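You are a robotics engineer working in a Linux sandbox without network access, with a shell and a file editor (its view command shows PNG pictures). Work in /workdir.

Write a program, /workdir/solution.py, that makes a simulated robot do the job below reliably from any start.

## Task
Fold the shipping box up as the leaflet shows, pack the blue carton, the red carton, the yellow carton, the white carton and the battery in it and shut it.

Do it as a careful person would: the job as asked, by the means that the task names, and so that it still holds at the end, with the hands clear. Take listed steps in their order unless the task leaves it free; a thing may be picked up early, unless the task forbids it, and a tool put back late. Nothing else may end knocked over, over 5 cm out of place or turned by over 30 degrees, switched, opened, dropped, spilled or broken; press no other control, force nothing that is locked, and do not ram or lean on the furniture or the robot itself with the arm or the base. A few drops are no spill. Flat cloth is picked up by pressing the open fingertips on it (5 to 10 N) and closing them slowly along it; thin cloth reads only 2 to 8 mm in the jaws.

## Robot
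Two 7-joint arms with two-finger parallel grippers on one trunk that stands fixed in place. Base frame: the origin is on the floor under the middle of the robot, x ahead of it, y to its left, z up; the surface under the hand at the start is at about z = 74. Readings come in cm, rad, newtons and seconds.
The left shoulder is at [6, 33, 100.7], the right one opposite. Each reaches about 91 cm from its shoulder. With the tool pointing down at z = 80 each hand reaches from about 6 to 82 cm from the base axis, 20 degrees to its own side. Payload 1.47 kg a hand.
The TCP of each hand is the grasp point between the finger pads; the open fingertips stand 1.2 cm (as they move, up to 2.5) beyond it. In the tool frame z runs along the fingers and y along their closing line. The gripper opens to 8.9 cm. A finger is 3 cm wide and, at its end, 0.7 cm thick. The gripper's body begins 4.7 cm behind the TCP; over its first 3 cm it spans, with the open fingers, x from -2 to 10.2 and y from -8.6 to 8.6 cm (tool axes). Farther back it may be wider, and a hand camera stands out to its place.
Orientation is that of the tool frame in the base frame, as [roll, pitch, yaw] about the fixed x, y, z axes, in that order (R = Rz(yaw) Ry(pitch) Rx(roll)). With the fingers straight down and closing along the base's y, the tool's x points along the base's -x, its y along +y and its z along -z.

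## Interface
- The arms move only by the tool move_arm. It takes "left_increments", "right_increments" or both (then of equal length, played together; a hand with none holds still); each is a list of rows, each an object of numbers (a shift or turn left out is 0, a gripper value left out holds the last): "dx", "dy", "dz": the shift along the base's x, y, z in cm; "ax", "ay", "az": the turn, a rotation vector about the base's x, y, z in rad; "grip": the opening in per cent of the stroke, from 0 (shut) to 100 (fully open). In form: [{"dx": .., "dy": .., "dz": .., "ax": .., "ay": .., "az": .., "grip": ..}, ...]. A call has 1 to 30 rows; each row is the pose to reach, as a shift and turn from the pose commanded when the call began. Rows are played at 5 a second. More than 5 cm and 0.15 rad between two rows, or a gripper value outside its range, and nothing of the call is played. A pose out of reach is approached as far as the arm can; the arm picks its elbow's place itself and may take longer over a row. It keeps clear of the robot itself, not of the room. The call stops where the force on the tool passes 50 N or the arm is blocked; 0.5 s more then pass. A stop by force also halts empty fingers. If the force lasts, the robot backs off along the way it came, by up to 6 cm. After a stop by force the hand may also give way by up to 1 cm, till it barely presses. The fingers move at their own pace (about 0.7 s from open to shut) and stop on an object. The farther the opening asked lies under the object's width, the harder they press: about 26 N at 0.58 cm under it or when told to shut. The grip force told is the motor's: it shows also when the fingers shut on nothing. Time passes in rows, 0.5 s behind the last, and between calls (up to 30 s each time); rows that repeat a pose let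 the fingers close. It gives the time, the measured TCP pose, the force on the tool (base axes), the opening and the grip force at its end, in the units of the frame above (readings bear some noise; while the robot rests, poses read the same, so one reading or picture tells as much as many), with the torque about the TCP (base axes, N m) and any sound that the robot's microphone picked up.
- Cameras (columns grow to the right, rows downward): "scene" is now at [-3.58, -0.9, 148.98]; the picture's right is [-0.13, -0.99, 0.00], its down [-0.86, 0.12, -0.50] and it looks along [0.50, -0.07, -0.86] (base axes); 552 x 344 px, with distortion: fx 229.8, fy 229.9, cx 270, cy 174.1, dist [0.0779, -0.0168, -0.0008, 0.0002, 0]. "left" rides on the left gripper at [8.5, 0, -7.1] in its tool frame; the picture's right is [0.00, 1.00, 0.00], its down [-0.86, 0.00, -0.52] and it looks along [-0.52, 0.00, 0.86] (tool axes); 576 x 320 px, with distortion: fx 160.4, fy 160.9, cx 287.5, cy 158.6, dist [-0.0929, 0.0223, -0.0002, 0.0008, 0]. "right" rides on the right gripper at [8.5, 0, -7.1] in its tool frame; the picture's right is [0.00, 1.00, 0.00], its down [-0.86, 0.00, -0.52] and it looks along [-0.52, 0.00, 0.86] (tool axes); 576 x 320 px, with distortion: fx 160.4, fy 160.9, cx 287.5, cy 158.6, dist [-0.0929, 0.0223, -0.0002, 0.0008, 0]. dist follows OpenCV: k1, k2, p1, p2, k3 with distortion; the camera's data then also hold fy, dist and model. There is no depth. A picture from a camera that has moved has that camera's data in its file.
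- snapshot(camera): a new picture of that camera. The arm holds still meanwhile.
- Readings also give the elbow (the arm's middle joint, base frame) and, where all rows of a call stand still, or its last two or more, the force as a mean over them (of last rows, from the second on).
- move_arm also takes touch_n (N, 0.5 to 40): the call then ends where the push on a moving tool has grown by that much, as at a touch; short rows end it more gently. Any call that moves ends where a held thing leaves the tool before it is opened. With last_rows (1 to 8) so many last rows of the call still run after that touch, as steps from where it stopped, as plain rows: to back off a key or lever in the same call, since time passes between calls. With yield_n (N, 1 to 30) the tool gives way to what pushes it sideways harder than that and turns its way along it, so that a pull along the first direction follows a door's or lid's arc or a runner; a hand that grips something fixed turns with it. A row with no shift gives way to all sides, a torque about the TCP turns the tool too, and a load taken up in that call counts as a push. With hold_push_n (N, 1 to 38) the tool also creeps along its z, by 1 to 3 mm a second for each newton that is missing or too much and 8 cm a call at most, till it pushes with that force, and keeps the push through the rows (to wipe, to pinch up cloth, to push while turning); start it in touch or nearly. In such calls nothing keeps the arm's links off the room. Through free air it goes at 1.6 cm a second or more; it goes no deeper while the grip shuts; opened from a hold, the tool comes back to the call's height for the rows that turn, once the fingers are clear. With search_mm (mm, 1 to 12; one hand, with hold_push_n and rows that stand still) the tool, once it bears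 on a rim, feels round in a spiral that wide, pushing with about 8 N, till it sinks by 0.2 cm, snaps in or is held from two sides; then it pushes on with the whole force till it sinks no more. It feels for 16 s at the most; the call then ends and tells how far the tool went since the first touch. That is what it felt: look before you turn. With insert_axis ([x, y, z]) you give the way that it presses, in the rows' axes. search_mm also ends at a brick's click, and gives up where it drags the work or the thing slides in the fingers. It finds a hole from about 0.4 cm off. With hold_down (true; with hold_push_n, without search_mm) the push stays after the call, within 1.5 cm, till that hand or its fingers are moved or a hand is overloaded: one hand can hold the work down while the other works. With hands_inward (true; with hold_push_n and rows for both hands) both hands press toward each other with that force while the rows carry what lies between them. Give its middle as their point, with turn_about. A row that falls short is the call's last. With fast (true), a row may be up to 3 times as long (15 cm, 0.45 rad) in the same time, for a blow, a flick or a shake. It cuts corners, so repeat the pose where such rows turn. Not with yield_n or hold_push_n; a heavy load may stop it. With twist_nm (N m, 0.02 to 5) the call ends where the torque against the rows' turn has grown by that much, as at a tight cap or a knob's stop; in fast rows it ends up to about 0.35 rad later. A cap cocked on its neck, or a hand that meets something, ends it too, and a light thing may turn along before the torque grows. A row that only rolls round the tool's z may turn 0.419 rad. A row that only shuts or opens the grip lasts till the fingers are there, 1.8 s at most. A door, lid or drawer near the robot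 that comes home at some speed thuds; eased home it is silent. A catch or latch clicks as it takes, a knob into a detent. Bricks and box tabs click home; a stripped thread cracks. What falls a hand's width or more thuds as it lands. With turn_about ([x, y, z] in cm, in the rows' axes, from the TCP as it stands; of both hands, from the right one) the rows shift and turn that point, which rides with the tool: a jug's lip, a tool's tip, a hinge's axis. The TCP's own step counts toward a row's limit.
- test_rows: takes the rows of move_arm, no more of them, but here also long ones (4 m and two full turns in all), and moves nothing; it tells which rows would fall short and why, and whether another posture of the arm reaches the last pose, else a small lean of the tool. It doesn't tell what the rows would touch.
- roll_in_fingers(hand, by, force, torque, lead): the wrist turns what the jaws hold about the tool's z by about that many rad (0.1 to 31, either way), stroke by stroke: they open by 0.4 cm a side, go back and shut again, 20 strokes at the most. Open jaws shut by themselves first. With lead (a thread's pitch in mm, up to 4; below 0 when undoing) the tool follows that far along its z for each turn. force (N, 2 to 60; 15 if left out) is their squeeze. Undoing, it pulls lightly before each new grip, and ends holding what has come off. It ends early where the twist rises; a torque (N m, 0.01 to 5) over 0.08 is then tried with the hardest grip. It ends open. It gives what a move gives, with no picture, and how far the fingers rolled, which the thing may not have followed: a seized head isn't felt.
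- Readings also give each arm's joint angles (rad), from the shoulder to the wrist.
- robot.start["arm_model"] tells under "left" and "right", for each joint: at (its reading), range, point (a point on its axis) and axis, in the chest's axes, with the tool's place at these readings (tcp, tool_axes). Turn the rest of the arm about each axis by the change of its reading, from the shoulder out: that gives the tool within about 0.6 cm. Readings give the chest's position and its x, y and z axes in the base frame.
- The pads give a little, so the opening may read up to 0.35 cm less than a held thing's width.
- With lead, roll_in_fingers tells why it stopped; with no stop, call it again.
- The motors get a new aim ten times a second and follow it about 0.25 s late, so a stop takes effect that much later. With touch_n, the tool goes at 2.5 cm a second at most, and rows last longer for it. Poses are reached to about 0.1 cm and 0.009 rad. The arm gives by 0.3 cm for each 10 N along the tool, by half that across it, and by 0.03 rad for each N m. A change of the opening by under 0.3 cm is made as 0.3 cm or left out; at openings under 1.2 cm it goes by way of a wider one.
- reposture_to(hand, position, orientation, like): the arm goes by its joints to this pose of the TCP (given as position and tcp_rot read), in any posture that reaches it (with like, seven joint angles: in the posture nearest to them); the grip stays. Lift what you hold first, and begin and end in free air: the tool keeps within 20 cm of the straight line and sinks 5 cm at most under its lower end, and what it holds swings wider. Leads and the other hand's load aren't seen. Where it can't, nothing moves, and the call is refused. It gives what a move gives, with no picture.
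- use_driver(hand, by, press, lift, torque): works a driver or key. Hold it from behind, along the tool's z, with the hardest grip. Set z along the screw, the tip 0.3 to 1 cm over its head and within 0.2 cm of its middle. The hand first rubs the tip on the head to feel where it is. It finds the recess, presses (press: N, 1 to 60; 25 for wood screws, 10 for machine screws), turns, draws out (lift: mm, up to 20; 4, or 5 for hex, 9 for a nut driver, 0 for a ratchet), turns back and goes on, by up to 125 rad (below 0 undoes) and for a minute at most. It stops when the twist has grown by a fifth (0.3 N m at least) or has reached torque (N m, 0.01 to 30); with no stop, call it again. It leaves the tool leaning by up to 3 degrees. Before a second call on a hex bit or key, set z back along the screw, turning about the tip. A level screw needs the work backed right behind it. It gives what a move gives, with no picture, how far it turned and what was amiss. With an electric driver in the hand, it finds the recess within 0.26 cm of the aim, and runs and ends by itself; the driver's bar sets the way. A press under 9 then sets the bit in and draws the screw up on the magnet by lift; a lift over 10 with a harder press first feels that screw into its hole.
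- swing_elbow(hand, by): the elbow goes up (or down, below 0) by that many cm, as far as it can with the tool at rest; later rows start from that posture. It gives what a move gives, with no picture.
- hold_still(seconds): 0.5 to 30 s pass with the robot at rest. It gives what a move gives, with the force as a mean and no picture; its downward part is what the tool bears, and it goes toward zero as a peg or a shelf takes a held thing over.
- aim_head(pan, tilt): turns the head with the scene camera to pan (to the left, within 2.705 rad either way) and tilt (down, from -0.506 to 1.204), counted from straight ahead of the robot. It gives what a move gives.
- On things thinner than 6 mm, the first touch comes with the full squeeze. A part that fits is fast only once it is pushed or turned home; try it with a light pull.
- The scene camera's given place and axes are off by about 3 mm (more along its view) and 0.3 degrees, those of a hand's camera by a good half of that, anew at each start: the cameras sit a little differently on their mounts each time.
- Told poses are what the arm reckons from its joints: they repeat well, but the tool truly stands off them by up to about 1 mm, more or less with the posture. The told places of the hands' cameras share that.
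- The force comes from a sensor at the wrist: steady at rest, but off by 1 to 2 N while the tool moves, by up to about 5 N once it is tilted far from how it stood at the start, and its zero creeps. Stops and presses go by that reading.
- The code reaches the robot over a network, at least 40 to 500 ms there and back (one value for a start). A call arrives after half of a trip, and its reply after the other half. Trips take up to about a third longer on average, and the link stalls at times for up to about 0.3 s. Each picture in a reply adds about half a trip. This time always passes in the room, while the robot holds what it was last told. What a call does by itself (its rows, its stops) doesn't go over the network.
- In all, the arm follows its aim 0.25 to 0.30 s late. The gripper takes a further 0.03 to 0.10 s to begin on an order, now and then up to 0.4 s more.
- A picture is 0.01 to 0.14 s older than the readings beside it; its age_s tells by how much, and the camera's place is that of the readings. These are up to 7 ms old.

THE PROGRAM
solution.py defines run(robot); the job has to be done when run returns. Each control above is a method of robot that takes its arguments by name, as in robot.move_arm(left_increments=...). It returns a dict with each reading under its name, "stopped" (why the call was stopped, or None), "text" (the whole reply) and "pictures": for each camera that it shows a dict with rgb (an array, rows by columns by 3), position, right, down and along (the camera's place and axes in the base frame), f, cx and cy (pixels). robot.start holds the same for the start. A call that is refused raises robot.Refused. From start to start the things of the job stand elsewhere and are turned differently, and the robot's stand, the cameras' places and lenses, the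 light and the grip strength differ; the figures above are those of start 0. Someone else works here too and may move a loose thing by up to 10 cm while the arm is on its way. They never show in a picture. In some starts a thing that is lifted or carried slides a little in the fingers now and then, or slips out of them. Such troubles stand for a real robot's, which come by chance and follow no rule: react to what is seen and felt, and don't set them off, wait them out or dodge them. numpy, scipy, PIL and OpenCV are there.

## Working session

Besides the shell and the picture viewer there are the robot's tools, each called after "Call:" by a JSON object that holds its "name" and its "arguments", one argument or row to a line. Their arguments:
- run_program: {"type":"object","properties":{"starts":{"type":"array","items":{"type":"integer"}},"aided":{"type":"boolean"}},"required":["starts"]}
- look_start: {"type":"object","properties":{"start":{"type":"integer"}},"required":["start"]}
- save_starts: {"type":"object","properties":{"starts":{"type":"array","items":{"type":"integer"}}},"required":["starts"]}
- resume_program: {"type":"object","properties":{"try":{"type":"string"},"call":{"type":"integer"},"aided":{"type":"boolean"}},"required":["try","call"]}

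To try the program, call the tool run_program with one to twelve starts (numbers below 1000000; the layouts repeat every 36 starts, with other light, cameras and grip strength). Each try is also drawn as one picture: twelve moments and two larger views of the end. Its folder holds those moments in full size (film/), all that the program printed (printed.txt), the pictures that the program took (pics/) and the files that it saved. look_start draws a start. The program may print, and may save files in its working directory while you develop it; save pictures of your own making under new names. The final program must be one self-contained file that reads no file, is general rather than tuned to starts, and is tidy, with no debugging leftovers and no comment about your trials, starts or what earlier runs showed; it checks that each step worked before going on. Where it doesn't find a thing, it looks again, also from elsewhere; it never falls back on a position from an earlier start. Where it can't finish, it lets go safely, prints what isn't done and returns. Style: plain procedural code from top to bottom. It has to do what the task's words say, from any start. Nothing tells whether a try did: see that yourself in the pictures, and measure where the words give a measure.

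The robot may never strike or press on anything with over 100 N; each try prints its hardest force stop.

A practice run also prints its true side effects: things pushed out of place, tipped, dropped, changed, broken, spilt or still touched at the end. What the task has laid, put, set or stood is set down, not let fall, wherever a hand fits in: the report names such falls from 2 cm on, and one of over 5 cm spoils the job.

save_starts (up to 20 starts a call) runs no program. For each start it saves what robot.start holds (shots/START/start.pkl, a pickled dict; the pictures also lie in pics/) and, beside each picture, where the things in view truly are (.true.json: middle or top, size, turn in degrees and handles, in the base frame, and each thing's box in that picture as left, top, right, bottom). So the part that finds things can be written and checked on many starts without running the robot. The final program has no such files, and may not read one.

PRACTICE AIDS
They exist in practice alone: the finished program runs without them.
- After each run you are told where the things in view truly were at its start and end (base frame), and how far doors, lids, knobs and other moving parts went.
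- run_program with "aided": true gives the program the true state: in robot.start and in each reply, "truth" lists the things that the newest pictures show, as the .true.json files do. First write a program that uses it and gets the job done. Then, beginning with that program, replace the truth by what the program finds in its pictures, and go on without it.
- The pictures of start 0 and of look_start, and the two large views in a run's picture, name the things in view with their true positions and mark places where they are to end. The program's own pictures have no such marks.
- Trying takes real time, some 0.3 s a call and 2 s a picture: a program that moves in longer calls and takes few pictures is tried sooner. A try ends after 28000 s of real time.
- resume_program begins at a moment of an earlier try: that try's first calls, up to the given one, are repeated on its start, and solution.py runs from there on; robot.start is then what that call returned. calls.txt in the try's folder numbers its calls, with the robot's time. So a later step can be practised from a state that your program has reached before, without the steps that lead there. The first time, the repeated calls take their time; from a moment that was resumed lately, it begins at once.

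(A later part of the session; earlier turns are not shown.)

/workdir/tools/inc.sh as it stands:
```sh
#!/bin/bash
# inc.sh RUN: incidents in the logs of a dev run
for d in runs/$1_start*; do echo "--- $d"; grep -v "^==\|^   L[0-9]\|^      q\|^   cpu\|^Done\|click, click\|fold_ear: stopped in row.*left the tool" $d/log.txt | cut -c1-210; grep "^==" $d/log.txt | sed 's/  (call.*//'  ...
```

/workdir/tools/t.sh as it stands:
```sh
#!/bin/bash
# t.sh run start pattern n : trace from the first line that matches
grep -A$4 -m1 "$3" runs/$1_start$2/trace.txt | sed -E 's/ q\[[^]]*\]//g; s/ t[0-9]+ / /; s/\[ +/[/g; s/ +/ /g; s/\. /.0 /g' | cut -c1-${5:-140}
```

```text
truly, at the start (base frame, cm): shipping box middle [45.2, -9.6, 74.1], turned -75.0 degrees; carton middle [52.3, -27.6, 75.0], turned 83.0 degrees; shipping box inside top [45.3, -9.5, 74.3], turned -75.0 degrees; carton middle [34.5, 16.2, 75.0], turned -21.0 degrees; carton middle [67.7, -31.6, 74.9], turned 130.0 degrees; carton middle [45.7, 11.2, 75.0], turned -62.0 degrees; battery middle [48.6, 19.4, 74.8], turned -135.0 degrees; shipping box left back ear middle [51.2, 4.1, 74.1], turned to 0.0 degrees (shut 90.0, open 0.0); shipping box left side middle [42.1, 1.6, 74.1], turned to 0.0 degrees (shut 90.0, open 0.0); polish bottle middle [39.2, 32.0, 78.4], turned -90.0 degrees; shipping box right front ear middle [38.8, -23.3, 74.1], turned to -0.0 degrees (shut 90.0, open 0.0); shipping box right side middle [48.2, -20.7, 74.1], turned to 0.0 degrees (shut 90.0, open 0.0); shipping box left lid wing middle [60.6, 5.6, 74.1], turned to 0.0 degrees (shut 90.0, open 0.0); shipping box left front ear middle [32.7, -1.0, 74.1], turned to -0.0 degrees (shut 90.0, open 0.0); shipping box front wall middle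 [35.9, -12.1, 74.1], turned to -0.0 degrees (shut 90.0, open 0.0); oil bottle middle [39.2, 38.5, 77.8], turned -90.0 degrees
truly, at the end (base frame, cm): shipping box inside top [42.5, -0.7, 74.3], turned -91.0 degrees; polish bottle middle [39.2, 32.0, 78.4], turned -90.0 degrees; shipping box left lid wing middle [42.7, 8.1, 77.0], turned to 87.8 degrees (shut 90.0, open 0.0); shipping box right lid wing middle [42.4, -9.5, 77.0], turned to 87.7 degrees (shut 90.0, open 0.0); shipping box left side middle [42.5, 8.5, 76.6], turned to 90.0 degrees (shut 90.0, open 0.0); shipping box right side middle [42.2, -9.9, 76.6], turned to 89.5 degrees (shut 90.0, open 0.0); oil bottle middle [39.2, 38.5, 77.8], turned -90.0 degrees; shipping box lid middle [42.8, -0.7, 78.8], turned to 90.7 degrees (shut 90.0, open 0.0); pick tin middle [32.2, 35.5, 75.4], turned -90.0 degrees; shipping box wall top middle [35.5, -0.6, 79.0], turned to 79.9 degrees (shut 90.0, open 0.0); duster middle [54.8, 36.1, 76.0], its own corners [[48.4, 43.3, 76.8], [53.5, 35.3, 74.1], [51.8, 30.9, 75.9], [60.0, 44.0, 74.1]], 26% lying open; shipping box inner wall middle [35.9, -0.6, 76.7], turned to 99.1 degrees (shut 90.0, open 0.0); shipping box back wall middle [49.5, -0.8, 76.6], turned to 90.7 degrees (shut 90.0, open 0.0); shipping box front wall middle [35.2, -0.6, 76.6], turned to 89.5 degrees (shut 90.0, open 0.0); lube bottle middle [39.2, 44.5, 77.0], turned -90.0 degrees; fret eraser middle [32.2, 43.5, 75.5], turned 0.0 degrees
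truly, parts that move: shipping box left back ear turns from 90 (shut) to 0 (open) degrees: 0 at the start, -2.8 to 165.4 on the way, 95.5 at the end; shipping box left side turns from 90 (shut) to 0 (open) degrees: 0 at the start, 0 to 135.8 on the way, 90 at the end; shipping box right front ear turns from 90 (shut) to 0 (open) degrees: -0 at the start, -2.3 to 166 on the way, 89.6 at the end; shipping box right side turns from 90 (shut) to 0 (open) degrees: 0 at the start, 0 to 135.5 on the way, 89.5 at the end; shipping box left lid wing turns from 90 (shut) to 0 (open) degrees: 0 at the start, 0 to 103.6 on the way, 87.8 at the end; shipping box left front ear turns from 90 (shut) to 0 (open) degrees: -0 at the start, -2.8 to 166 on the way, 89.6 at the end; shipping box front wall turns from 90 (shut) to 0 (open) degrees: -0 at the start, -0 to 91.3 on the way, 89.5 at the end; shipping box back wall turns from 90 (shut) to 0 (open) degrees: -0 at the start, -1.5 to 90.7 on the way, 90.7 at the end
Done: the box is folded, packed and shut.

start 2: the program ran to its end; ended at 428 s after 187 calls; force stops 1, the hardest at 50 N; side effects: none; picture: runs/063_start2/film.png
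truly, at the start (base frame, cm): shipping box middle [40.9, -1.1, 74.1], turned -62.0 degrees; carton middle [32.0, -26.2, 75.0], turned -22.0 degrees; shipping box inside top [41.0, -1.1, 74.3], turned -62.0 degrees; carton middle [44.6, 21.4, 75.0], turned 92.0 degrees; carton middle [69.6, -11.1, 74.9], turned -23.0 degrees; carton middle [59.2, 27.4, 75.0], turned 130.0 degrees; battery middle [31.7, 31.3, 74.8], turned 120.0 degrees; polish bottle middle [39.2, 37.0, 78.4], turned -90.0 degrees; oil bottle middle [39.2, 43.5, 77.8], turned -90.0 degrees; duster middle [54.8, 41.1, 76.0], its own corners [[48.4, 48.3, 76.8], [53.5, 40.3, 74.1], [51.9, 35.9, 75.9], [60.0, 49.0, 74.1]], 26% lying open; lube bottle middle [39.2, 49.5, 77.0], turned -90.0 degrees; pick tin middle [32.2, 40.5, 75.4], turned -90.0 degrees; shipping box left lid wing middle [52.6, 17.0, 74.1], turned to 0.0 degrees (shut 90.0, open 0.0); shipping box right side middle [46.3, -11.4, 74.1], turned to 0.0 degrees (shut 90.0, open 0.0); shipping box right back ear middle [54.7, -6.9, 74.1], turned to 0.0 degrees (shut 90.0, open 0.0); fret eraser middle [32.2, 48.5, 75.5], turned 0.0 degrees
truly, at the end (base frame, cm): shipping box middle [43.2, -4.8, 74.1], turned -52.0 degrees; carton middle [32.0, -26.2, 75.0], turned -22.0 degrees; shipping box inside top [43.3, -4.6, 74.3], turned -52.0 degrees; carton middle [44.6, 21.4, 75.0], turned 92.0 degrees; carton middle [69.6, -11.1, 74.9], turned -23.0 degrees; carton middle [59.2, 27.4, 75.0], turned 130.0 degrees; battery middle [31.7, 31.3, 74.8], turned 120.0 degrees; shipping box left back ear middle [44.8, 8.7, 76.5], turned to -0.1 degrees (shut 90.0, open 0.0); shipping box right front ear middle [41.9, -14.3, 77.1], turned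 to 89.2 degrees (shut 90.0, open 0.0); shipping box left lid wing middle [51.7, 15.1, 74.2], turned to 0.8 degrees (shut 90.0, open 0.0); shipping box right side middle [49.1, -12.4, 76.5], turned to 79.1 degrees (shut 90.0, open 0.0); shipping box left side middle [37.3, 2.9, 76.5], turned to 78.8 degrees (shut 90.0, open 0.0); shipping box inner wall middle [34.6, -11.4, 78.1], turned to 70.5 degrees (shut 90.0, open 0.0); shipping box wall top middle [33.7, -12.1, 75.8], turned to 36.5 degrees (shut 90.0, open 0.0); shipping box front wall middle [35.7, -10.6, 74.9], turned to 16.9 degrees (shut 90.0, open 0.0); shipping box back wall middle [50.8, 1.1, 74.2], turned to 0.0 degrees (shut 90.0, open 0.0)
truly, parts that move: shipping box left lid wing turns from 90 (shut) to 0 (open) degrees: 0 at the start, 0 to 0.9 on the way, 0.8 at the end; shipping box right side turns from 90 (shut) to 0 (open) degrees: 0 at the start, 0 to 135.4 on the way, 79.1 at the end; shipping box right back ear turns from 90 (shut) to 0 (open) degrees: 0 at the start, -2 to 0.1 on the way, -1.1 at the end; shipping box left back ear turns from 90 (shut) to 0 (open) degrees: 0 at the start, -0.2 to 0.1 on the way, -0.1 at the end; shipping box left side turns from 90 (shut) to 0 (open) degrees: 0 at the start, 0 to 134 on the way, 78.8 at the end; shipping box back wall turns from 90 (shut) to 0 (open) degrees: -0 at the start, -0.1 to 2.5 on the way, 0 at the end; shipping box lid turns from 90 (shut) to 0 (open) degrees: -0 at the start, -0.1 to 7.1 on the way, -0 at the end; shipping box left front ear turns from 90 (shut) to 0 (open) degrees: -0 at the start, -0 to 167.9 on the way, 89.2 at the end
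Not finished: gave up at locking the front wall.

start 17: the program ran to its end; ended at 623 s after 326 calls; force stops 0; side effects: none; picture: runs/063_start17/film.png
truly, at the start (base frame, cm): shipping box middle [51.4, 5.6, 74.1], turned -102.0 degrees; carton middle [51.7, -19.1, 75.0], turned -41.0 degrees; shipping box inside top [51.6, 5.6, 74.3], turned -102.0 degrees; carton middle [53.2, 24.5, 75.0], turned -7.0 degrees; carton middle [63.2, -23.2, 74.9], turned -81.0 degrees; carton middle [50.0, 31.6, 75.0], turned -21.0 degrees; battery middle [66.9, 23.5, 74.8], turned -144.0 degrees; shipping box right back ear middle [58.2, -7.7, 74.1], turned to 0.0 degrees (shut 90.0, open 0.0); shipping box right side middle [48.9, -5.7, 74.1], turned to 0.0 degrees (shut 90.0, open 0.0); shipping box right lid wing middle [67.6, -8.7, 74.1], turned to 0.0 degrees (shut 90.0, open 0.0); shipping box back wall middle [60.7, 3.5, 74.1], turned to -0.0 degrees (shut 90.0, open 0.0); shipping box right front ear middle [39.4, -3.6, 74.1], turned to -0.0 degrees (shut 90.0, open 0.0); polish bottle middle [44.2, 37.0, 78.4], turned -90.0 degrees; shipping box lid middle [69.6, 1.6, 74.1], turned to 0.0 degrees (shut 90.0, open 0.0); pick tin middle [37.2, 40.5, 75.4], turned -90.0 degrees; shipping box left front ear middle [44.4, 19.0, 74.1], turned to -0.0 degrees (shut 90.0, open 0.0)
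truly, at the end (base frame, cm): shipping box inside top [43.1, 0.9, 74.3], turned -91.0 degrees; shipping box left lid wing middle [43.3, 9.7, 76.9], turned to 87.8 degrees (shut 90.0, open 0.0); shipping box left side middle [43.1, 10.1, 76.6], turned to 89.6 degrees (shut 90.0, open 0.0); shipping box right lid wing middle [43.1, -7.9, 76.9], turned to 87.8 degrees (shut 90.0, open 0.0); shipping box right side middle [42.9, -8.2, 76.6], turned to 90.1 degrees (shut 90.0, open 0.0); polish bottle middle [44.2, 37.0, 78.4], turned -90.0 degrees; shipping box lid middle [43.4, 0.9, 78.7], turned to 91.5 degrees (shut 90.0, open 0.0); shipping box wall top middle [36.1, 1.0, 79.0], turned to 80.2 degrees (shut 90.0, open 0.0); pick tin middle [37.2, 40.5, 75.4], turned -90.0 degrees; oil bottle middle [44.2, 43.5, 77.8], turned -90.0 degrees; shipping box inner wall middle [36.5, 1.0, 76.7], turned to 98.9 degrees (shut 90.0, open 0.0); shipping box back wall middle [50.1, 0.8, 76.6], turned to 90.5 degrees (shut 90.0, open 0.0); shipping box front wall middle [35.8, 1.0, 76.6], turned to 89.5 degrees (shut 90.0, open 0.0); duster middle [59.8, 41.1, 76.0], its own corners [[53.4, 48.3, 76.8], [58.5, 40.3, 74.1], [56.8, 35.9, 75.9], [65.0, 49.0, 74.1]], 26% lying open; lube bottle middle [44.2, 49.5, 77.0], turned -90.0 degrees; fret eraser middle [37.2, 48.5, 75.5], turned 0.0 degrees
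truly, parts that move: shipping box right back ear turns from 90 (shut) to 0 (open) degrees: 0 at the start, -0.9 to 166.6 on the way, 95.8 at the end; shipping box right side turns from 90 (shut) to 0 (open) degrees: 0 at the start, 0 to 134.7 on the way, 90.1 at the end; shipping box right lid wing turns from 90 (shut) to 0 (open) degrees: 0 at the start, 0 to 103.2 on the way, 87.8 at the end; shipping box back wall turns from 90 (shut) to 0 (open) degrees: -0 at the start, -1.7 to 90.7 on the way, 90.5 at the end; shipping box right front ear turns from 90 (shut) to 0 (open) degrees: -0 at the start, -0.9 to 167.1 on the way, 89.6 at the end; shipping box lid turns from 90 (shut) to 0 (open) degrees: 0 at the start, -4.1 to 91.5 on the way, 91.5 at the end; shipping box left front ear turns from 90 (shut) to 0 (open) degrees: -0 at the start, -1.8 to 168.7 on the way, 89.6 at the end; shipping box left side turns from 90 (shut) to 0 (open) degrees: 0 at the start, 0 to 135.2 on the way, 89.6 at the end
Done: the box is folded, packed and shut.

start 33: the program ran to its end; ended at 656 s after 341 calls; force stops 0; side effects: none; picture: runs/063_start33/film.png
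truly, at the start (base frame, cm): shipping box middle [56.4, -8.2, 74.1], turned -74.0 degrees; carton middle [83.1, -28.3, 75.0], turned -134.0 degrees; shipping box inside top [56.6, -8.1, 74.3], turned -74.0 degrees; carton middle [43.9, 12.2, 75.0], turned -58.0 degrees; carton middle [68.6, -27.7, 74.9], turned -141.0 degrees; carton middle [63.8, 14.3, 75.0], turned -110.0 degrees; battery middle [53.0, 10.7, 74.8], turned 148.0 degrees; polish bottle middle [49.2, 32.0, 78.4], turned -90.0 degrees; duster middle [64.8, 36.1, 76.0], its own corners [[58.4, 43.3, 76.8], [63.5, 35.3, 74.1], [61.8, 31.0, 75.9], [70.0, 44.0, 74.1]], 26% lying open; oil bottle middle [49.2, 38.5, 77.8], turned -90.0 degrees; shipping box left back ear middle [62.4, 5.5, 74.1], turned to 0.0 degrees (shut 90.0, open 0.0); pick tin middle [42.2, 35.5, 75.4], turned -90.0 degrees; shipping box left lid wing middle [71.7, 7.1, 74.1], turned to 0.0 degrees (shut 90.0, open 0.0); lube bottle middle [49.2, 44.5, 77.0], turned -90.0 degrees; shipping box left side middle [53.2, 2.9, 74.1], turned to 0.0 degrees (shut 90.0, open 0.0); shipping box right front ear middle [50.2, -22.0, 74.1], turned to -0.0 degrees (shut 90.0, open 0.0)
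truly, at the end (base frame, cm): shipping box inside top [46.0, -1.3, 74.3], turned -90.0 degrees; polish bottle middle [49.2, 32.0, 78.4], turned -90.0 degrees; shipping box left lid wing middle [46.1, 7.5, 77.0], turned to 87.8 degrees (shut 90.0, open 0.0); shipping box left side middle [45.9, 7.9, 76.6], turned to 89.7 degrees (shut 90.0, open 0.0); shipping box right lid wing middle [46.0, -10.1, 77.0], turned to 87.8 degrees (shut 90.0, open 0.0); shipping box right side middle [45.8, -10.5, 76.6], turned to 89.7 degrees (shut 90.0, open 0.0); pick tin middle [42.2, 35.5, 75.4], turned -90.0 degrees; oil bottle middle [49.2, 38.5, 77.8], turned -90.0 degrees; shipping box lid middle [46.3, -1.3, 78.8], turned to 90.6 degrees (shut 90.0, open 0.0); shipping box wall top middle [39.0, -1.3, 79.0], turned to 77.4 degrees (shut 90.0, open 0.0); shipping box lid flap middle [39.7, -1.3, 76.7], turned to 89.8 degrees (shut 90.0, open 0.0); shipping box inner wall middle [39.4, -1.3, 76.7], turned to 101.6 degrees (shut 90.0, open 0.0); shipping box back wall middle [53.0, -1.3, 76.6], turned to 90.7 degrees (shut 90.0, open 0.0); shipping box front wall middle [38.7, -1.3, 76.6], turned to 89.6 degrees (shut 90.0, open 0.0); fret eraser middle [42.2, 43.5, 75.5], turned 0.0 degrees; lube bottle middle [49.2, 44.5, 77.0], turned -90.0 degrees
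truly, parts that move: shipping box left back ear turns from 90 (shut) to 0 (open) degrees: 0 at the start, -1.1 to 165.9 on the way, 95 at the end; shipping box left lid wing turns from 90 (shut) to 0 (open) degrees: 0 at the start, 0 to 103.2 on the way, 87.8 at the end; shipping box left side turns from 90 (shut) to 0 (open) degrees: 0 at the start, 0 to 134.8 on the way, 89.7 at the end; shipping box right front ear turns from 90 (shut) to 0 (open) degrees: -0 at the start, -0.2 to 166.5 on the way, 89.6 at the end; shipping box left front ear turns from 90 (shut) to 0 (open) degrees: -0 at the start, -1.1 to 166.6 on the way, 89.6 at the end; shipping box back wall turns from 90 (shut) to 0 (open) degrees: -0 at the start, -1.5 to 90.7 on the way, 90.7 at the end; shipping box lid turns from 90 (shut) to 0 (open) degrees: -0 at the start, -0.8 to 90.6 on the way, 90.6 at the end; shipping box right side turns from 90 (shut) to 0 (open) degrees: 0 at the start, 0 to 134.2 on the way, 89.7 at the end
Done: the box is folded, packed and shut.

start 10: the program ran to its end; ended at 778 s after 430 calls; force stops 0; side effects: none; picture: runs/063_start10/film.png
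truly, at the start (base frame, cm): shipping box middle [51.7, -1.0, 74.1], turned -110.0 degrees; carton middle [41.9, -18.8, 75.0], turned 76.0 degrees; shipping box inside top [51.9, -1.1, 74.3], turned -110.0 degrees; carton middle [76.1, 14.9, 75.0], turned 180.0 degrees; carton middle [87.3, -12.9, 74.9], turned 63.0 degrees; carton middle [85.4, 14.4, 75.0], turned 25.0 degrees; battery middle [63.2, 22.3, 74.8], turned 58.0 degrees; shipping box left front ear middle [46.4, 13.2, 74.1], turned to -0.0 degrees (shut 90.0, open 0.0); shipping box left side middle [55.6, 9.9, 74.1], turned to 0.0 degrees (shut 90.0, open 0.0); polish bottle middle [49.2, 37.0, 78.4], turned -90.0 degrees; shipping box front wall middle [42.7, 2.2, 74.1], turned to -0.0 degrees (shut 90.0, open 0.0); shipping box wall top middle [40.1, 3.1, 74.1], turned to -0.0 degrees (shut 90.0, open 0.0); shipping box inner wall middle [37.6, 4.0, 74.1], turned to -0.0 degrees (shut 90.0, open 0.0); shipping box right side middle [47.9, -11.9, 74.1], turned to 0.0 degrees (shut 90.0, open 0.0); shipping box right front ear middle [38.7, -8.6, 74.1], turned to -0.0 degrees (shut 90.0, open 0.0); pick tin middle [42.2, 40.5, 75.4], turned -90.0 degrees
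truly, at the end (base frame, cm): shipping box inside top [46.8, -0.3, 74.3], turned -91.0 degrees; shipping box right lid wing middle [46.7, -9.1, 77.0], turned to 87.7 degrees (shut 90.0, open 0.0); shipping box left lid wing middle [46.9, 8.4, 77.0], turned to 87.8 degrees (shut 90.0, open 0.0); shipping box right side middle [46.5, -9.5, 76.6], turned to 89.6 degrees (shut 90.0, open 0.0); shipping box left side middle [46.7, 8.8, 76.6], turned to 89.6 degrees (shut 90.0, open 0.0); polish bottle middle [49.2, 37.0, 78.4], turned -90.0 degrees; shipping box lid middle [47.1, -0.3, 78.8], turned to 91.3 degrees (shut 90.0, open 0.0); shipping box wall top middle [39.7, -0.3, 79.0], turned to 79.3 degrees (shut 90.0, open 0.0); pick tin middle [42.2, 40.5, 75.4], turned -90.0 degrees; shipping box back wall middle [53.7, -0.4, 76.6], turned to 90.1 degrees (shut 90.0, open 0.0); shipping box inner wall middle [40.1, -0.3, 76.7], turned to 99.7 degrees (shut 90.0, open 0.0); shipping box front wall middle [39.4, -0.3, 76.6], turned to 89.5 degrees (shut 90.0, open 0.0); oil bottle middle [49.2, 43.5, 77.8], turned -90.0 degrees; duster middle [64.8, 41.1, 76.0], its own corners [[58.4, 48.3, 76.8], [63.5, 40.3, 74.1], [61.8, 36.0, 75.9], [70.0, 49.0, 74.1]], 26% lying open; fret eraser middle [42.2, 48.5, 75.5], turned 0.0 degrees; lube bottle middle [49.2, 49.5, 77.0], turned -90.0 degrees
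truly, parts that move: shipping box left front ear turns from 90 (shut) to 0 (open) degrees: -0 at the start, -1.7 to 165.9 on the way, 89.6 at the end; shipping box left side turns from 90 (shut) to 0 (open) degrees: 0 at the start, 0 to 135.2 on the way, 89.6 at the end; shipping box front wall turns from 90 (shut) to 0 (open) degrees: -0 at the start, -0 to 91.4 on the way, 89.5 at the end; shipping box wall top turns from 90 (shut) to 0 (open) degrees: -0 at the start, -0 to 89.6 on the way, 79.3 at the end; shipping box inner wall turns from 90 (shut) to 0 (open) degrees: -0 at the start, -0 to 122.3 on the way, 99.7 at the end; shipping box right side turns from 90 (shut) to 0 (open) degrees: 0 at the start, 0 to 135.4 on the way, 89.6 at the end; shipping box right front ear turns from 90 (shut) to 0 (open) degrees: -0 at the start, -2.2 to 166.7 on the way, 89.6 at the end; shipping box left back ear turns from 90 (shut) to 0 (open) degrees: 0 at the start, -1.7 to 167.5 on the way, 94.3 at the end
Done: the box is folded, packed and shut.

start 35: the program ran to its end; ended at 681 s after 328 calls; force stops 0; side effects: none; picture: runs/063_start35/film.png
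truly, at the start (base frame, cm): shipping box middle [55.7, 6.3, 74.1], turned -122.0 degrees; carton middle [50.0, -16.1, 75.0], turned -24.0 degrees; shipping box inside top [55.9, 6.2, 74.3], turned -122.0 degrees; carton middle [49.1, 33.4, 75.0], turned 61.0 degrees; carton middle [74.9, -21.6, 74.9], turned -166.0 degrees; carton middle [57.3, 32.5, 75.0], turned -84.0 degrees; battery middle [69.6, 28.3, 74.8], turned 70.0 degrees; polish bottle middle [49.2, 42.0, 78.4], turned -90.0 degrees; shipping box right side middle [49.6, -3.5, 74.1], turned to 0.0 degrees (shut 90.0, open 0.0); duster middle [64.8, 46.1, 76.0], its own corners [[58.4, 53.3, 76.8], [63.5, 45.3, 74.1], [61.9, 40.9, 75.9], [70.0, 54.0, 74.1]], 26% lying open; shipping box right front ear middle [41.4, 1.6, 74.1], turned to -0.0 degrees (shut 90.0, open 0.0); shipping box right back ear middle [57.7, -8.6, 74.1], turned to 0.0 degrees (shut 90.0, open 0.0); oil bottle middle [49.2, 48.5, 77.8], turned -90.0 degrees; shipping box left front ear middle [53.6, 21.2, 74.1], turned to -0.0 degrees (shut 90.0, open 0.0); shipping box left side middle [61.9, 16.1, 74.1], turned to 0.0 degrees (shut 90.0, open 0.0); pick tin middle [42.2, 45.5, 75.4], turned -90.0 degrees
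truly, at the end (base frame, cm): shipping box inside top [45.8, 3.9, 74.3], turned -91.0 degrees; shipping box right lid wing middle [45.7, -4.9, 77.0], turned to 87.8 degrees (shut 90.0, open 0.0); shipping box left lid wing middle [46.0, 12.7, 77.0], turned to 87.7 degrees (shut 90.0, open 0.0); shipping box left side middle [45.8, 13.1, 76.6], turned to 89.4 degrees (shut 90.0, open 0.0); shipping box right side middle [45.5, -5.2, 76.6], turned to 89.8 degrees (shut 90.0, open 0.0); polish bottle middle [49.2, 42.0, 78.4], turned -90.0 degrees; shipping box lid middle [46.1, 3.9, 78.8], turned to 90.9 degrees (shut 90.0, open 0.0); shipping box wall top middle [38.8, 4.0, 79.0], turned to 80.1 degrees (shut 90.0, open 0.0); pick tin middle [42.2, 45.5, 75.4], turned -90.0 degrees; shipping box inner wall middle [39.2, 4.0, 76.7], turned to 98.9 degrees (shut 90.0, open 0.0); shipping box back wall middle [52.8, 3.8, 76.6], turned to 90.5 degrees (shut 90.0, open 0.0); shipping box front wall middle [38.5, 4.0, 76.6], turned to 89.5 degrees (shut 90.0, open 0.0); oil bottle middle [49.2, 48.5, 77.8], turned -90.0 degrees; duster middle [64.8, 46.1, 76.0], its own corners [[58.4, 53.3, 76.8], [63.5, 45.3, 74.1], [61.9, 40.9, 75.9], [70.0, 54.0, 74.1]], 26% lying open; fret eraser middle [42.2, 53.5, 75.5], turned 0.0 degrees; lube bottle middle [49.2, 54.5, 77.0], turned -90.0 degrees
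truly, parts that move: shipping box right side turns from 90 (shut) to 0 (open) degrees: 0 at the start, 0 to 136.1 on the way, 89.8 at the end; shipping box right front ear turns from 90 (shut) to 0 (open) degrees: -0 at the start, -3.3 to 166 on the way, 89.6 at the end; shipping box right back ear turns from 90 (shut) to 0 (open) degrees: 0 at the start, -3.3 to 165.5 on the way, 95.7 at the end; shipping box left front ear turns from 90 (shut) to 0 (open) degrees: -0 at the start, -0.7 to 166.4 on the way, 89.6 at the end; shipping box left side turns from 90 (shut) to 0 (open) degrees: 0 at the start, 0 to 134.5 on the way, 89.4 at the end; shipping box wall top turns from 90 (shut) to 0 (open) degrees: -0 at the start, -0 to 87.9 on the way, 80.1 at the end; shipping box front wall turns from 90 (shut) to 0 (open) degrees: -0 at the start, -0 to 91.3 on the way, 89.5 at the end; shipping box inner wall turns from 90 (shut) to 0 (open) degrees: 0 at the start, 0 to 125 on the way, 98.9 at the end
Done: the box is folded, packed and shut.
```

```bash
cd /workdir; tools/inc.sh 063 2>&1 | cut -c1-150 | head -100
```

```text
--- runs/063_start10
   NOTE c234 carry: stopped in row 7 (right hand): the held thing left the tool
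packing the items: stopped in row 7 (right hand): the held thing left the tool; the commanded pose is now the measured one
   NOTE c262 carry: stopped in row 6 (right hand): the held thing left the tool
packing the items: stopped in row 6 (right hand): the held thing left the tool; the commanded pose is now the measured one
packing the items: the blue carton has moved
   NOTE c370 carry: stopped in row 5 (right hand): the held thing left the tool
packing the items: stopped in row 5 (right hand): the held thing left the tool; the commanded pose is now the measured one
     10 == packing the items
--- runs/063_start11
      6 == packing the items
--- runs/063_start16
locking the front wall: the inner wall jams
locking the front wall: the inner wall jams
locking the front wall: the inner wall is not down against the front wall
locking the front wall: the inner wall is not down against the front wall
Not finished: gave up at locking the front wall.
      2 == raising the front wall
      4 == locking the front wall
--- runs/063_start17
--- runs/063_start2
   NOTE c121 seat_tabs: stopped in row 16 (left hand): the force on the tool passed its limit at 50 N (the readings are from after the stop)
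locking the front wall: stopped in row 16 (left hand): the force on the tool passed its limit at 50 N (the readings are from after the stop); the comm
locking the front wall: the inner wall is not down against the front wall
locking the front wall: the inner wall is not down against the front wall
locking the front wall: the inner wall is not down against the front wall
Not finished: gave up at locking the front wall.
      4 == locking the front wall
--- runs/063_start25
--- runs/063_start32
   NOTE c119 fold_front: stopped in row 9 (right hand): the held thing left the tool
--- runs/063_start33
--- runs/063_start34
Not finished: gave up at tucking in the flap.
      3 == tucking in the flap
--- runs/063_start35
--- runs/063_start4
--- runs/063_start7
```

```bash
cd /workdir; grep -A12 -m1 "== lowering" runs/063_start34/log.txt | cut -c1-200; tools/t.sh 063 34 "== tucking" 32 130; echo; grep -A14 -m1 "== raising the front" runs/063_start16/log.txt | cut -c1-180;  tools/t.sh 063 16 "== raising the front" 48 130
```

```text
== lowering the wings into the box  (call 315, t=630)
   L52 box 42.2 0.3 -1 err 0.01 -0.10 -0.7 bw=90 l=59 flap=60 llw=90 rlw=92
== tucking in the flap  (call 326, t=651)
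   L53 box 41.8 0.4 -1 err -0.05 0.01 -0.3 bw=88 l=91 flap=50(89) llw=90 rlw=92(88)
== tucking in the flap  (call 339, t=678)
   L54 box 41.4 0.6 -4  bw=88 l=90 flap=61 llw=90 rlw=92(88)
== tucking in the flap  (call 352, t=703)
   L55 box 40.9 0.6 -5  bw=87(91) l=90 flap=60 llw=90 rlw=92(88)
Not finished: gave up at tucking in the flap.
   L56 box 40.9 0.6 -5  bw=88 l=88(92) flap=62 llw=90 rlw=92(88)
   cpu 42
# == tucking in the flap (call 326, t=651)
c327 tuck_flap/1486 [-5.7 2.5 17.3] g3.44 F[0.1 -1.3 0.2] | [8.5 -2.1 2.9] g0.00 F[1.6 0.2 1.4]
c328 tuck_flap/1489 [-4.2 2.4 7.1] g3.55 F[-5.4 -0.9 4.4] | [8.5 -2.1 2.9] g0.00 F[3.6 0.5 0.2]
c329 tuck_flap/1496 [-5.4 2.5 5.8] g5.62 F[1.4 1.1 3.1] | [8.4 -2.1 2.9] g0.00 F[-0.1 0.3 0.1]
c330 tuck_flap/1498 [-5.4 2.5 5.4] g5.62 F[1.2 1.1 3.9] | [8.4 -2.1 2.9] g0.00 F[-0.1 0.3 0.2]
c331 tuck_flap/1498 [-5.4 2.5 5.1] g5.62 F[0.9 1.5 4.3] | [8.4 -2.1 2.9] g0.00 F[-0.2 0.1 0.2]
c332 tuck_flap/1498 [-5.4 2.5 5.0 ] g5.62 F[0.9 1.4 4.1] | [8.4 -2.1 2.9] g0.00 F[-0.3 0.1 0.3]
c333 tuck_flap/1501 [-5.5 2.5 4.9] g5.62 F[1.1 1.1 3.4] | [8.4 -2.1 2.9] g0.00 F[-0.2 0.2 0.2]
c334 tuck_flap/1502 [-5.5 2.5 10.0 ] g5.55 F[0.1 0.2 0.0 ] | [11.0 -2.1 2.9] g0.00 F[-0.2 0.2 0.3]
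c335 tuck_flap/1503 [-5.5 2.5 10.0 ] g5.55 F[0.1 0.2 0.4] | [11.0 -6.0 10.9] g0.00 F[-0.3 -0.0 0.2]
c336 park/259 [0.8 21.0 17.0 ] g0.00 F[-0.1 -0.5 -0.2] | [1.2 -21.0 16.9] g0.00 F[0.1 -0.2 0.3]
# L53 box 41.8 0.4 -1 err -0.05 0.01 -0.3 bw=88 l=91 flap=50(89) llw=90 rlw=92(88)
# == tucking in the flap (call 339, t=678)
c340 tuck_flap/1486 [-7.0 2.4 9.2] g3.37 F[-0.3 -1.3 -0.2] | [8.5 -2.0 3.1] g0.00 F[1.2 0.0 0.3]
c341 tuck_flap/1489 [-4.8 2.6 6.3] g3.59 F[-13.0 2.5 -1.8] | [9.4 -2.6 3.2] g0.00 F[12.7 -3.8 -1.6]
c342 tuck_flap/1496 [-6.0 2.4 5.6] g5.59 F[0.4 0.2 0.0 ] | [8.5 -2.0 3.0 ] g0.00 F[0.2 -0.1 0.4]
c343 tuck_flap/1498 [-6.0 2.4 5.2] g5.59 F[0.1 0.4 0.3] | [8.5 -2.0 3.0 ] g0.00 F[0.1 0.0 0.6]
c344 tuck_flap/1498 [-6.0 2.4 5.0 ] g5.59 F[-0.0 0.4 0.4] | [8.5 -2.0 3.0 ] g0.00 F[0.2 0.1 0.4]
c345 tuck_flap/1498 [-6.0 2.4 4.8] g5.59 F[0.1 0.6 0.5] | [8.5 -2.0 3.0 ] g0.00 F[0.2 0.0 0.7]
c346 tuck_flap/1501 [-6.0 2.4 4.8] g5.59 F[0.3 0.5 0.4] | [8.5 -2.0 3.0 ] g0.00 F[0.1 0.0 0.6]
c347 tuck_flap/1502 [-6.1 2.5 10.0 ] g5.59 F[0.1 0.3 -0.2] | [11.0 -2.0 3.] g0.00 F[0.0 0.0 0.3]
c348 tuck_flap/1503 [-6.1 2.5 10.0 ] g5.59 F[-0.1 0.4 0.0 ] | [11.0 -6.0 11.] g0.00 F[-0.4 0.1 0.3]
c349 park/259 [0.5 21.0 17.0 ] g0.00 F[-0.2 -0.7 -0.1] | [1.5 -21.0 17.0 ] g0.00 F[-0.1 -0.2 0.1]
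# L54 box 41.4 0.6 -4 bw=88 l=90 flap=61 llw=90 rlw=92(88)
# == tucking in the flap (call 352, t=703)
c353 tuck_flap/1486 [-7.0 2.5 9.5] g3.44 F[-0.3 -1.0 -0.2] | [8.6 -1.9 3.0 ] g0.00 F[1.7 0.3 0.9]
c354 tuck_flap/1489 [-4.7 2.7 6.4] g3.74 F[-13.3 2.6 -1.7] | [9.4 -2.5 3.2] g0.00 F[13.4 -3.7 -1.8]
c355 tuck_flap/1496 [-5.9 2.4 5.6] g5.59 F[-0.2 0.1 0.4] | [8.5 -2.0 3.0 ] g0.00 F[0.2 0.2 0.4]
c356 tuck_flap/1498 [-5.8 2.4 5.2] g5.59 F[-0.1 0.4 0.3] | [8.5 -2.0 3.0 ] g0.00 F[0.1 0.0 0.3]
c357 tuck_flap/1498 [-5.8 2.5 4.9] g5.59 F[0.1 0.2 0.5] | [8.5 -2.0 3.0 ] g0.00 F[0.2 0.1 0.4]
c358 tuck_flap/1498 [-5.8 2.5 4.8] g5.59 F[0.1 0.3 0.3] | [8.5 -2.0 3.0 ] g0.00 F[0.1 0.0 0.4]
c359 tuck_flap/1501 [-5.8 2.5 4.8] g5.59 F[-0.1 0.3 0.3] | [8.5 -2.0 3.0 ] g0.00 F[0.1 0.0 0.4]
c360 tuck_flap/1502 [-5.8 2.5 10.0 ] g5.59 F[-0.2 0.5 0.4] | [11.0 -2.0 3.1] g0.00 F[0.4 0.2 0.6]

== raising the front wall  (call 94, t=177)
   L12 box 60.3 -19.5 -9 err -0.05 -0.11 0.5 ls=74 lfe=99 rs=74
   L13 box 60.4 -19.5 -8 err -0.02 -0.04 -0.5 ls=75 lfe=99 rs=90
   L14 box 60.4 -19.6 -8 err 0.03 -0.03 -0.5 fw=44(40) iw=4(23) ls=75 lfe=99 rs=91
== raising the front wall  (call 116, t=217)
   L15 box 60.5 -19.7 -9 err 0.06 -0.06 0.5 fw=38 iw=29 ls=75 lfe=99 rs=91
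== locking the front wall  (call 125, t=243)
locking the front wall: the inner wall jams
   L16 box 60.4 -19.6 -9 err -0.06 -0.06 0.3 fw=49 iw=60 ls=78 lfe=99(88) rs=81
== locking the front wall  (call 136, t=269)
   L17 box 60.5 -19.6 -9 err 0.01 -0.10 0.3 fw=48(51) iw=61 ls=78 lfe=99(88) rs=91
locking the front wall: the inner wall jams
   L18 box 60.7 -19.4 -9 err -0.01 -0.12 -0.0 fw=39 iw=75 ls=77 lfe=99 rs=81
== locking the front wall  (call 152, t=307)
   L19 box 60.7 -19.5 -9 err 0.04 -0.08 0.0 fw=37(42) iw=77 ls=78 lfe=99 rs=91
# == raising the front wall (call 94, t=177)
c95 let_go/880 [-2.2 21.0 16.9] g0.00 F[0.0 0.0 0.9] | [0.8 -1.8 6.6] g0.00 F[-0.3 -0.2 0.1]
c96 park/259 [-2.2 21.0 16.9] g0.00 F[0.0 -0.1 0.9] | [4.1 -20.6 17.1] g0.00 F[-0.5 0.5 0.1]
# L12 box 60.3 -19.5 -9 err -0.05 -0.11 0.5 ls=74 lfe=99 rs=74
c100 hold_side/836 [-1.9 21.1 16.9] g0.00 F[0.1 -0.3 0.9] | [2.5 -9.8 5.9] g4.60 F[0.0 0.0 0.1]
c101 hold_side/837 [-1.8 21.1 16.9] g0.00 F[0.3 -0.2 0.8] | [2.4 -9.7 3.4] g4.60 F[-0.2 -0.0 0.1]
c102 hold_side/839 [-1.9 21.1 16.9] g0.00 F[0.0 -0.1 0.8] | [2.5 -9.1 0.8] g0.28 F[-2.4 -0.4 5.3]
# L13 box 60.4 -19.5 -8 err -0.02 -0.04 -0.5 ls=75 lfe=99 rs=90
c105 move_box/895 [-1.9 21.1 16.9] g0.00 F[0.1 0.0 0.7] | [2.7 -9.1 2.2] g0.28 F[0.1 -0.1 1.7]
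c106 lift_front/1035 [-15.3 1.1 -1.4] g8.56 F[-0.7 -0.2 0.5] | [2.5 -9.1 0.5] g0.28 F[-0.6 0.1 1.6]
c107 lift_front/1036 [-11.6 1.1 4.7] g8.56 F[-2.2 0.6 -0.9] | [2.5 -9.1 0.6] g0.28 F[0.7 0.3 2.9]
c108 lift_front/1042 [-9.1 1.2 7.3] g8.60 F[-3.1 0.5 1.1] | [2.6 -9.2 0.8] g0.32 F[1.4 0.1 5.6]
c109 lift_front/1046 [-3.4 1.2 8.1] g8.56 F[-2.1 0.7 -0.1] | [2.6 -9.2 0.8] g0.32 F[0.4 -0.2 6.0 ]
c110 crease_inner_wall/1056 [-7.7 1.1 7.6] g0.32 F[-2.4 0.3 -0.1] | [2.6 -9.2 0.8] g0.32 F[1.3 -0.0 5.5]
c111 crease_inner_wall/1059 [-11.7 1.1 5.0 ] g0.32 F[1.2 -0.7 2.7] | [2.5 -9.2 0.8] g0.28 F[0.5 0.3 6.1]
c112 crease_inner_wall/1060 [-11.7 1.1 5.0 ] g0.32 F[1.2 -0.8 2.5] | [2.5 -9.1 0.8] g0.28 F[0.1 0.0 6.1]
c113 crease_inner_wall/1061 [-14.0 1.1 11.4] g3.00 F[-0.5 0.0 0.6] | [2.5 -9.2 0.8] g0.28 F[1.0 -0.1 5.8]
c114 park/259 [-2.1 20.9 16.9] g0.00 F[0.0 -0.2 0.9] | [2.5 -9.2 0.8] g0.28 F[0.8 -0.3 5.7]
# L14 box 60.4 -19.6 -8 err 0.03 -0.03 -0.5 fw=44(40) iw=4(23) ls=75 lfe=99 rs=91
# == raising the front wall (call 116, t=217)
c117 lift_front/1045 [-9.0 1.2 7.4] g8.53 F[-0.6 -0.1 0.6] | [2.5 -9.1 0.8] g0.28 F[0.5 -0.2 5.8]
c118 lift_front/1046 [-3.5 1.2 8.2] g8.56 F[-1.6 -0.3 0.8] | [2.5 -9.1 0.8] g0.28 F[0.5 -0.3 6.4]
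c119 crease_inner_wall/1056 [-7.8 1.3 7.8] g0.32 F[-3.8 1.7 3.3] | [2.5 -9.1 0.8] g0.32 F[1.2 -0.1 5.4]
c120 crease_inner_wall/1059 [-11.7 1.2 5.3] g0.32 F[-2.2 2.5 5.0 ] | [2.5 -9.1 0.8] g0.32 F[1.3 -0.2 5.3]
c121 crease_inner_wall/1060 [-11.7 1.2 5.3] g0.32 F[-2.2 2.3 4.8] | [2.5 -9.1 0.8] g0.32 F[1.2 -0.5 5.4]
c122 crease_inner_wall/1061 [-13.9 1.3 11.5] g3.00 F[-0.5 0.0 0.7] | [2.5 -9.1 0.8] g0.28 F[0.5 -0.8 6.3]
c123 park/259 [-2.1 20.9 17.1] g0.00 F[-0.2 -0.3 0.9] | [2.5 -9.1 0.8] g0.28 F[1.0 -0.7 5.9]
# L15 box 60.5 -19.7 -9 err 0.06 -0.06 0.5 fw=38 iw=29 ls=75 lfe=99 rs=91
# == locking the front wall (call 125, t=243)
c126 fold_front/1092 [-3.7 1.1 6.9] g0.00 F[-3.3 0.4 3.8] | [2.5 -9.1 0.8] g0.32 F[0.5 -0.5 5.8]
c127 fold_front/1093 [-6.2 1.1 6.8] g5.36 F[-0.8 -0.0 3.3] | [2.5 -9.1 0.8] g0.32 F[0.9 -0.3 5.8]
c128 fold_front/1095 [-5.3 1.1 5.3] g3.92 F[1.8 0.3 11.8] | [2.4 -9.1 0.8] g0.32 F[0.9 -0.3 5.4]
c129 fold_front/1095 [-6.1 1.1 4.9] g2.32 F[-6.8 5.8 27.9] | [2.4 -9.1 0.8] g0.32 F[2.6 -0.2 4.0 ]
# locking the front wall: the inner wall jams
c130 back_off/1549 [-9.4 3.1 11.1] g4.28 F[-0.5 0.0 0.6] | [2.4 -9.1 0.8] g0.32 F[0.2 -0.1 5.8]
c131 back_off/1549 [-9.3 3.1 11.1] g4.28 F[-0.3 -0.0 0.7] | [2.3 -8.8 9.4] g2.28 F[-0.3 -0.1 -0.3]
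c132 park/259 [-2.1 20.9 16.9] g0.00 F[0.1 -0.3 1.3] | [4.1 -20.7 16.9] g0.00 F[-0.3 -0.1 0.1]
c133 recover/1532 [-2.1 20.9 17.0 ] g0.00 F[0.2 -0.1 1.0 ] | [4.1 -20.6 17.1] g0.00 F[-0.4 -0.1 0.1]
# L16 box 60.4 -19.6 -9 err -0.06 -0.06 0.3 fw=49 iw=60 ls=78 lfe=99(88) rs=81
# == locking the front wall (call 136, t=269)
c137 hold_side/836 [-2.2 20.9 17.0 ] g0.00 F[-0.1 -0.1 1.0 ] | [2.5 -9.7 6.0 ] g4.64 F[-0.2 -0.0 0.4]
c138 hold_side/837 [-2.2 20.8 17.0 ] g0.00 F[0.3 -0.3 1.0 ] | [2.5 -9.7 3.5] g4.64 F[-0.2 -0.0 0.1]
c139 hold_side/839 [-2.2 20.8 17.0 ] g0.00 F[0.3 -0.5 0.8] | [2.6 -9.1 0.9] g0.28 F[-1.9 -0.8 7.0 ]
# L17 box 60.5 -19.6 -9 err 0.01 -0.10 0.3 fw=48(51) iw=61 ls=78 lfe=99(88) rs=91
c142 fold_front/1092 [-3.8 1.2 6.7] g0.00 F[-0.6 -0.3 1.6] | [2.5 -9.1 0.9] g0.28 F[-0.7 -0.4 5.0 ]
c143 fold_front/1093 [-6.4 1.2 6.6] g5.32 F[-0.7 0.4 2.6] | [2.5 -9.1 0.9] g0.28 F[-0.7 -0.5 4.8]
c144 fold_front/1095 [-6.2 1.1 5.0 ] g3.92 F[-6.3 3.0 13.5] | [2.6 -9.1 0.9] g0.28 F[0.5 -1.0 3.5]
c145 fold_front/1095 [-7.0 0.8 4.9] g2.08 F[-15.8 6.9 30.4] | [2.9 -9.5 1.0 ] g0.32 F[7.4 -4.1 1.9]
# locking the front wall: the inner wall jams
```

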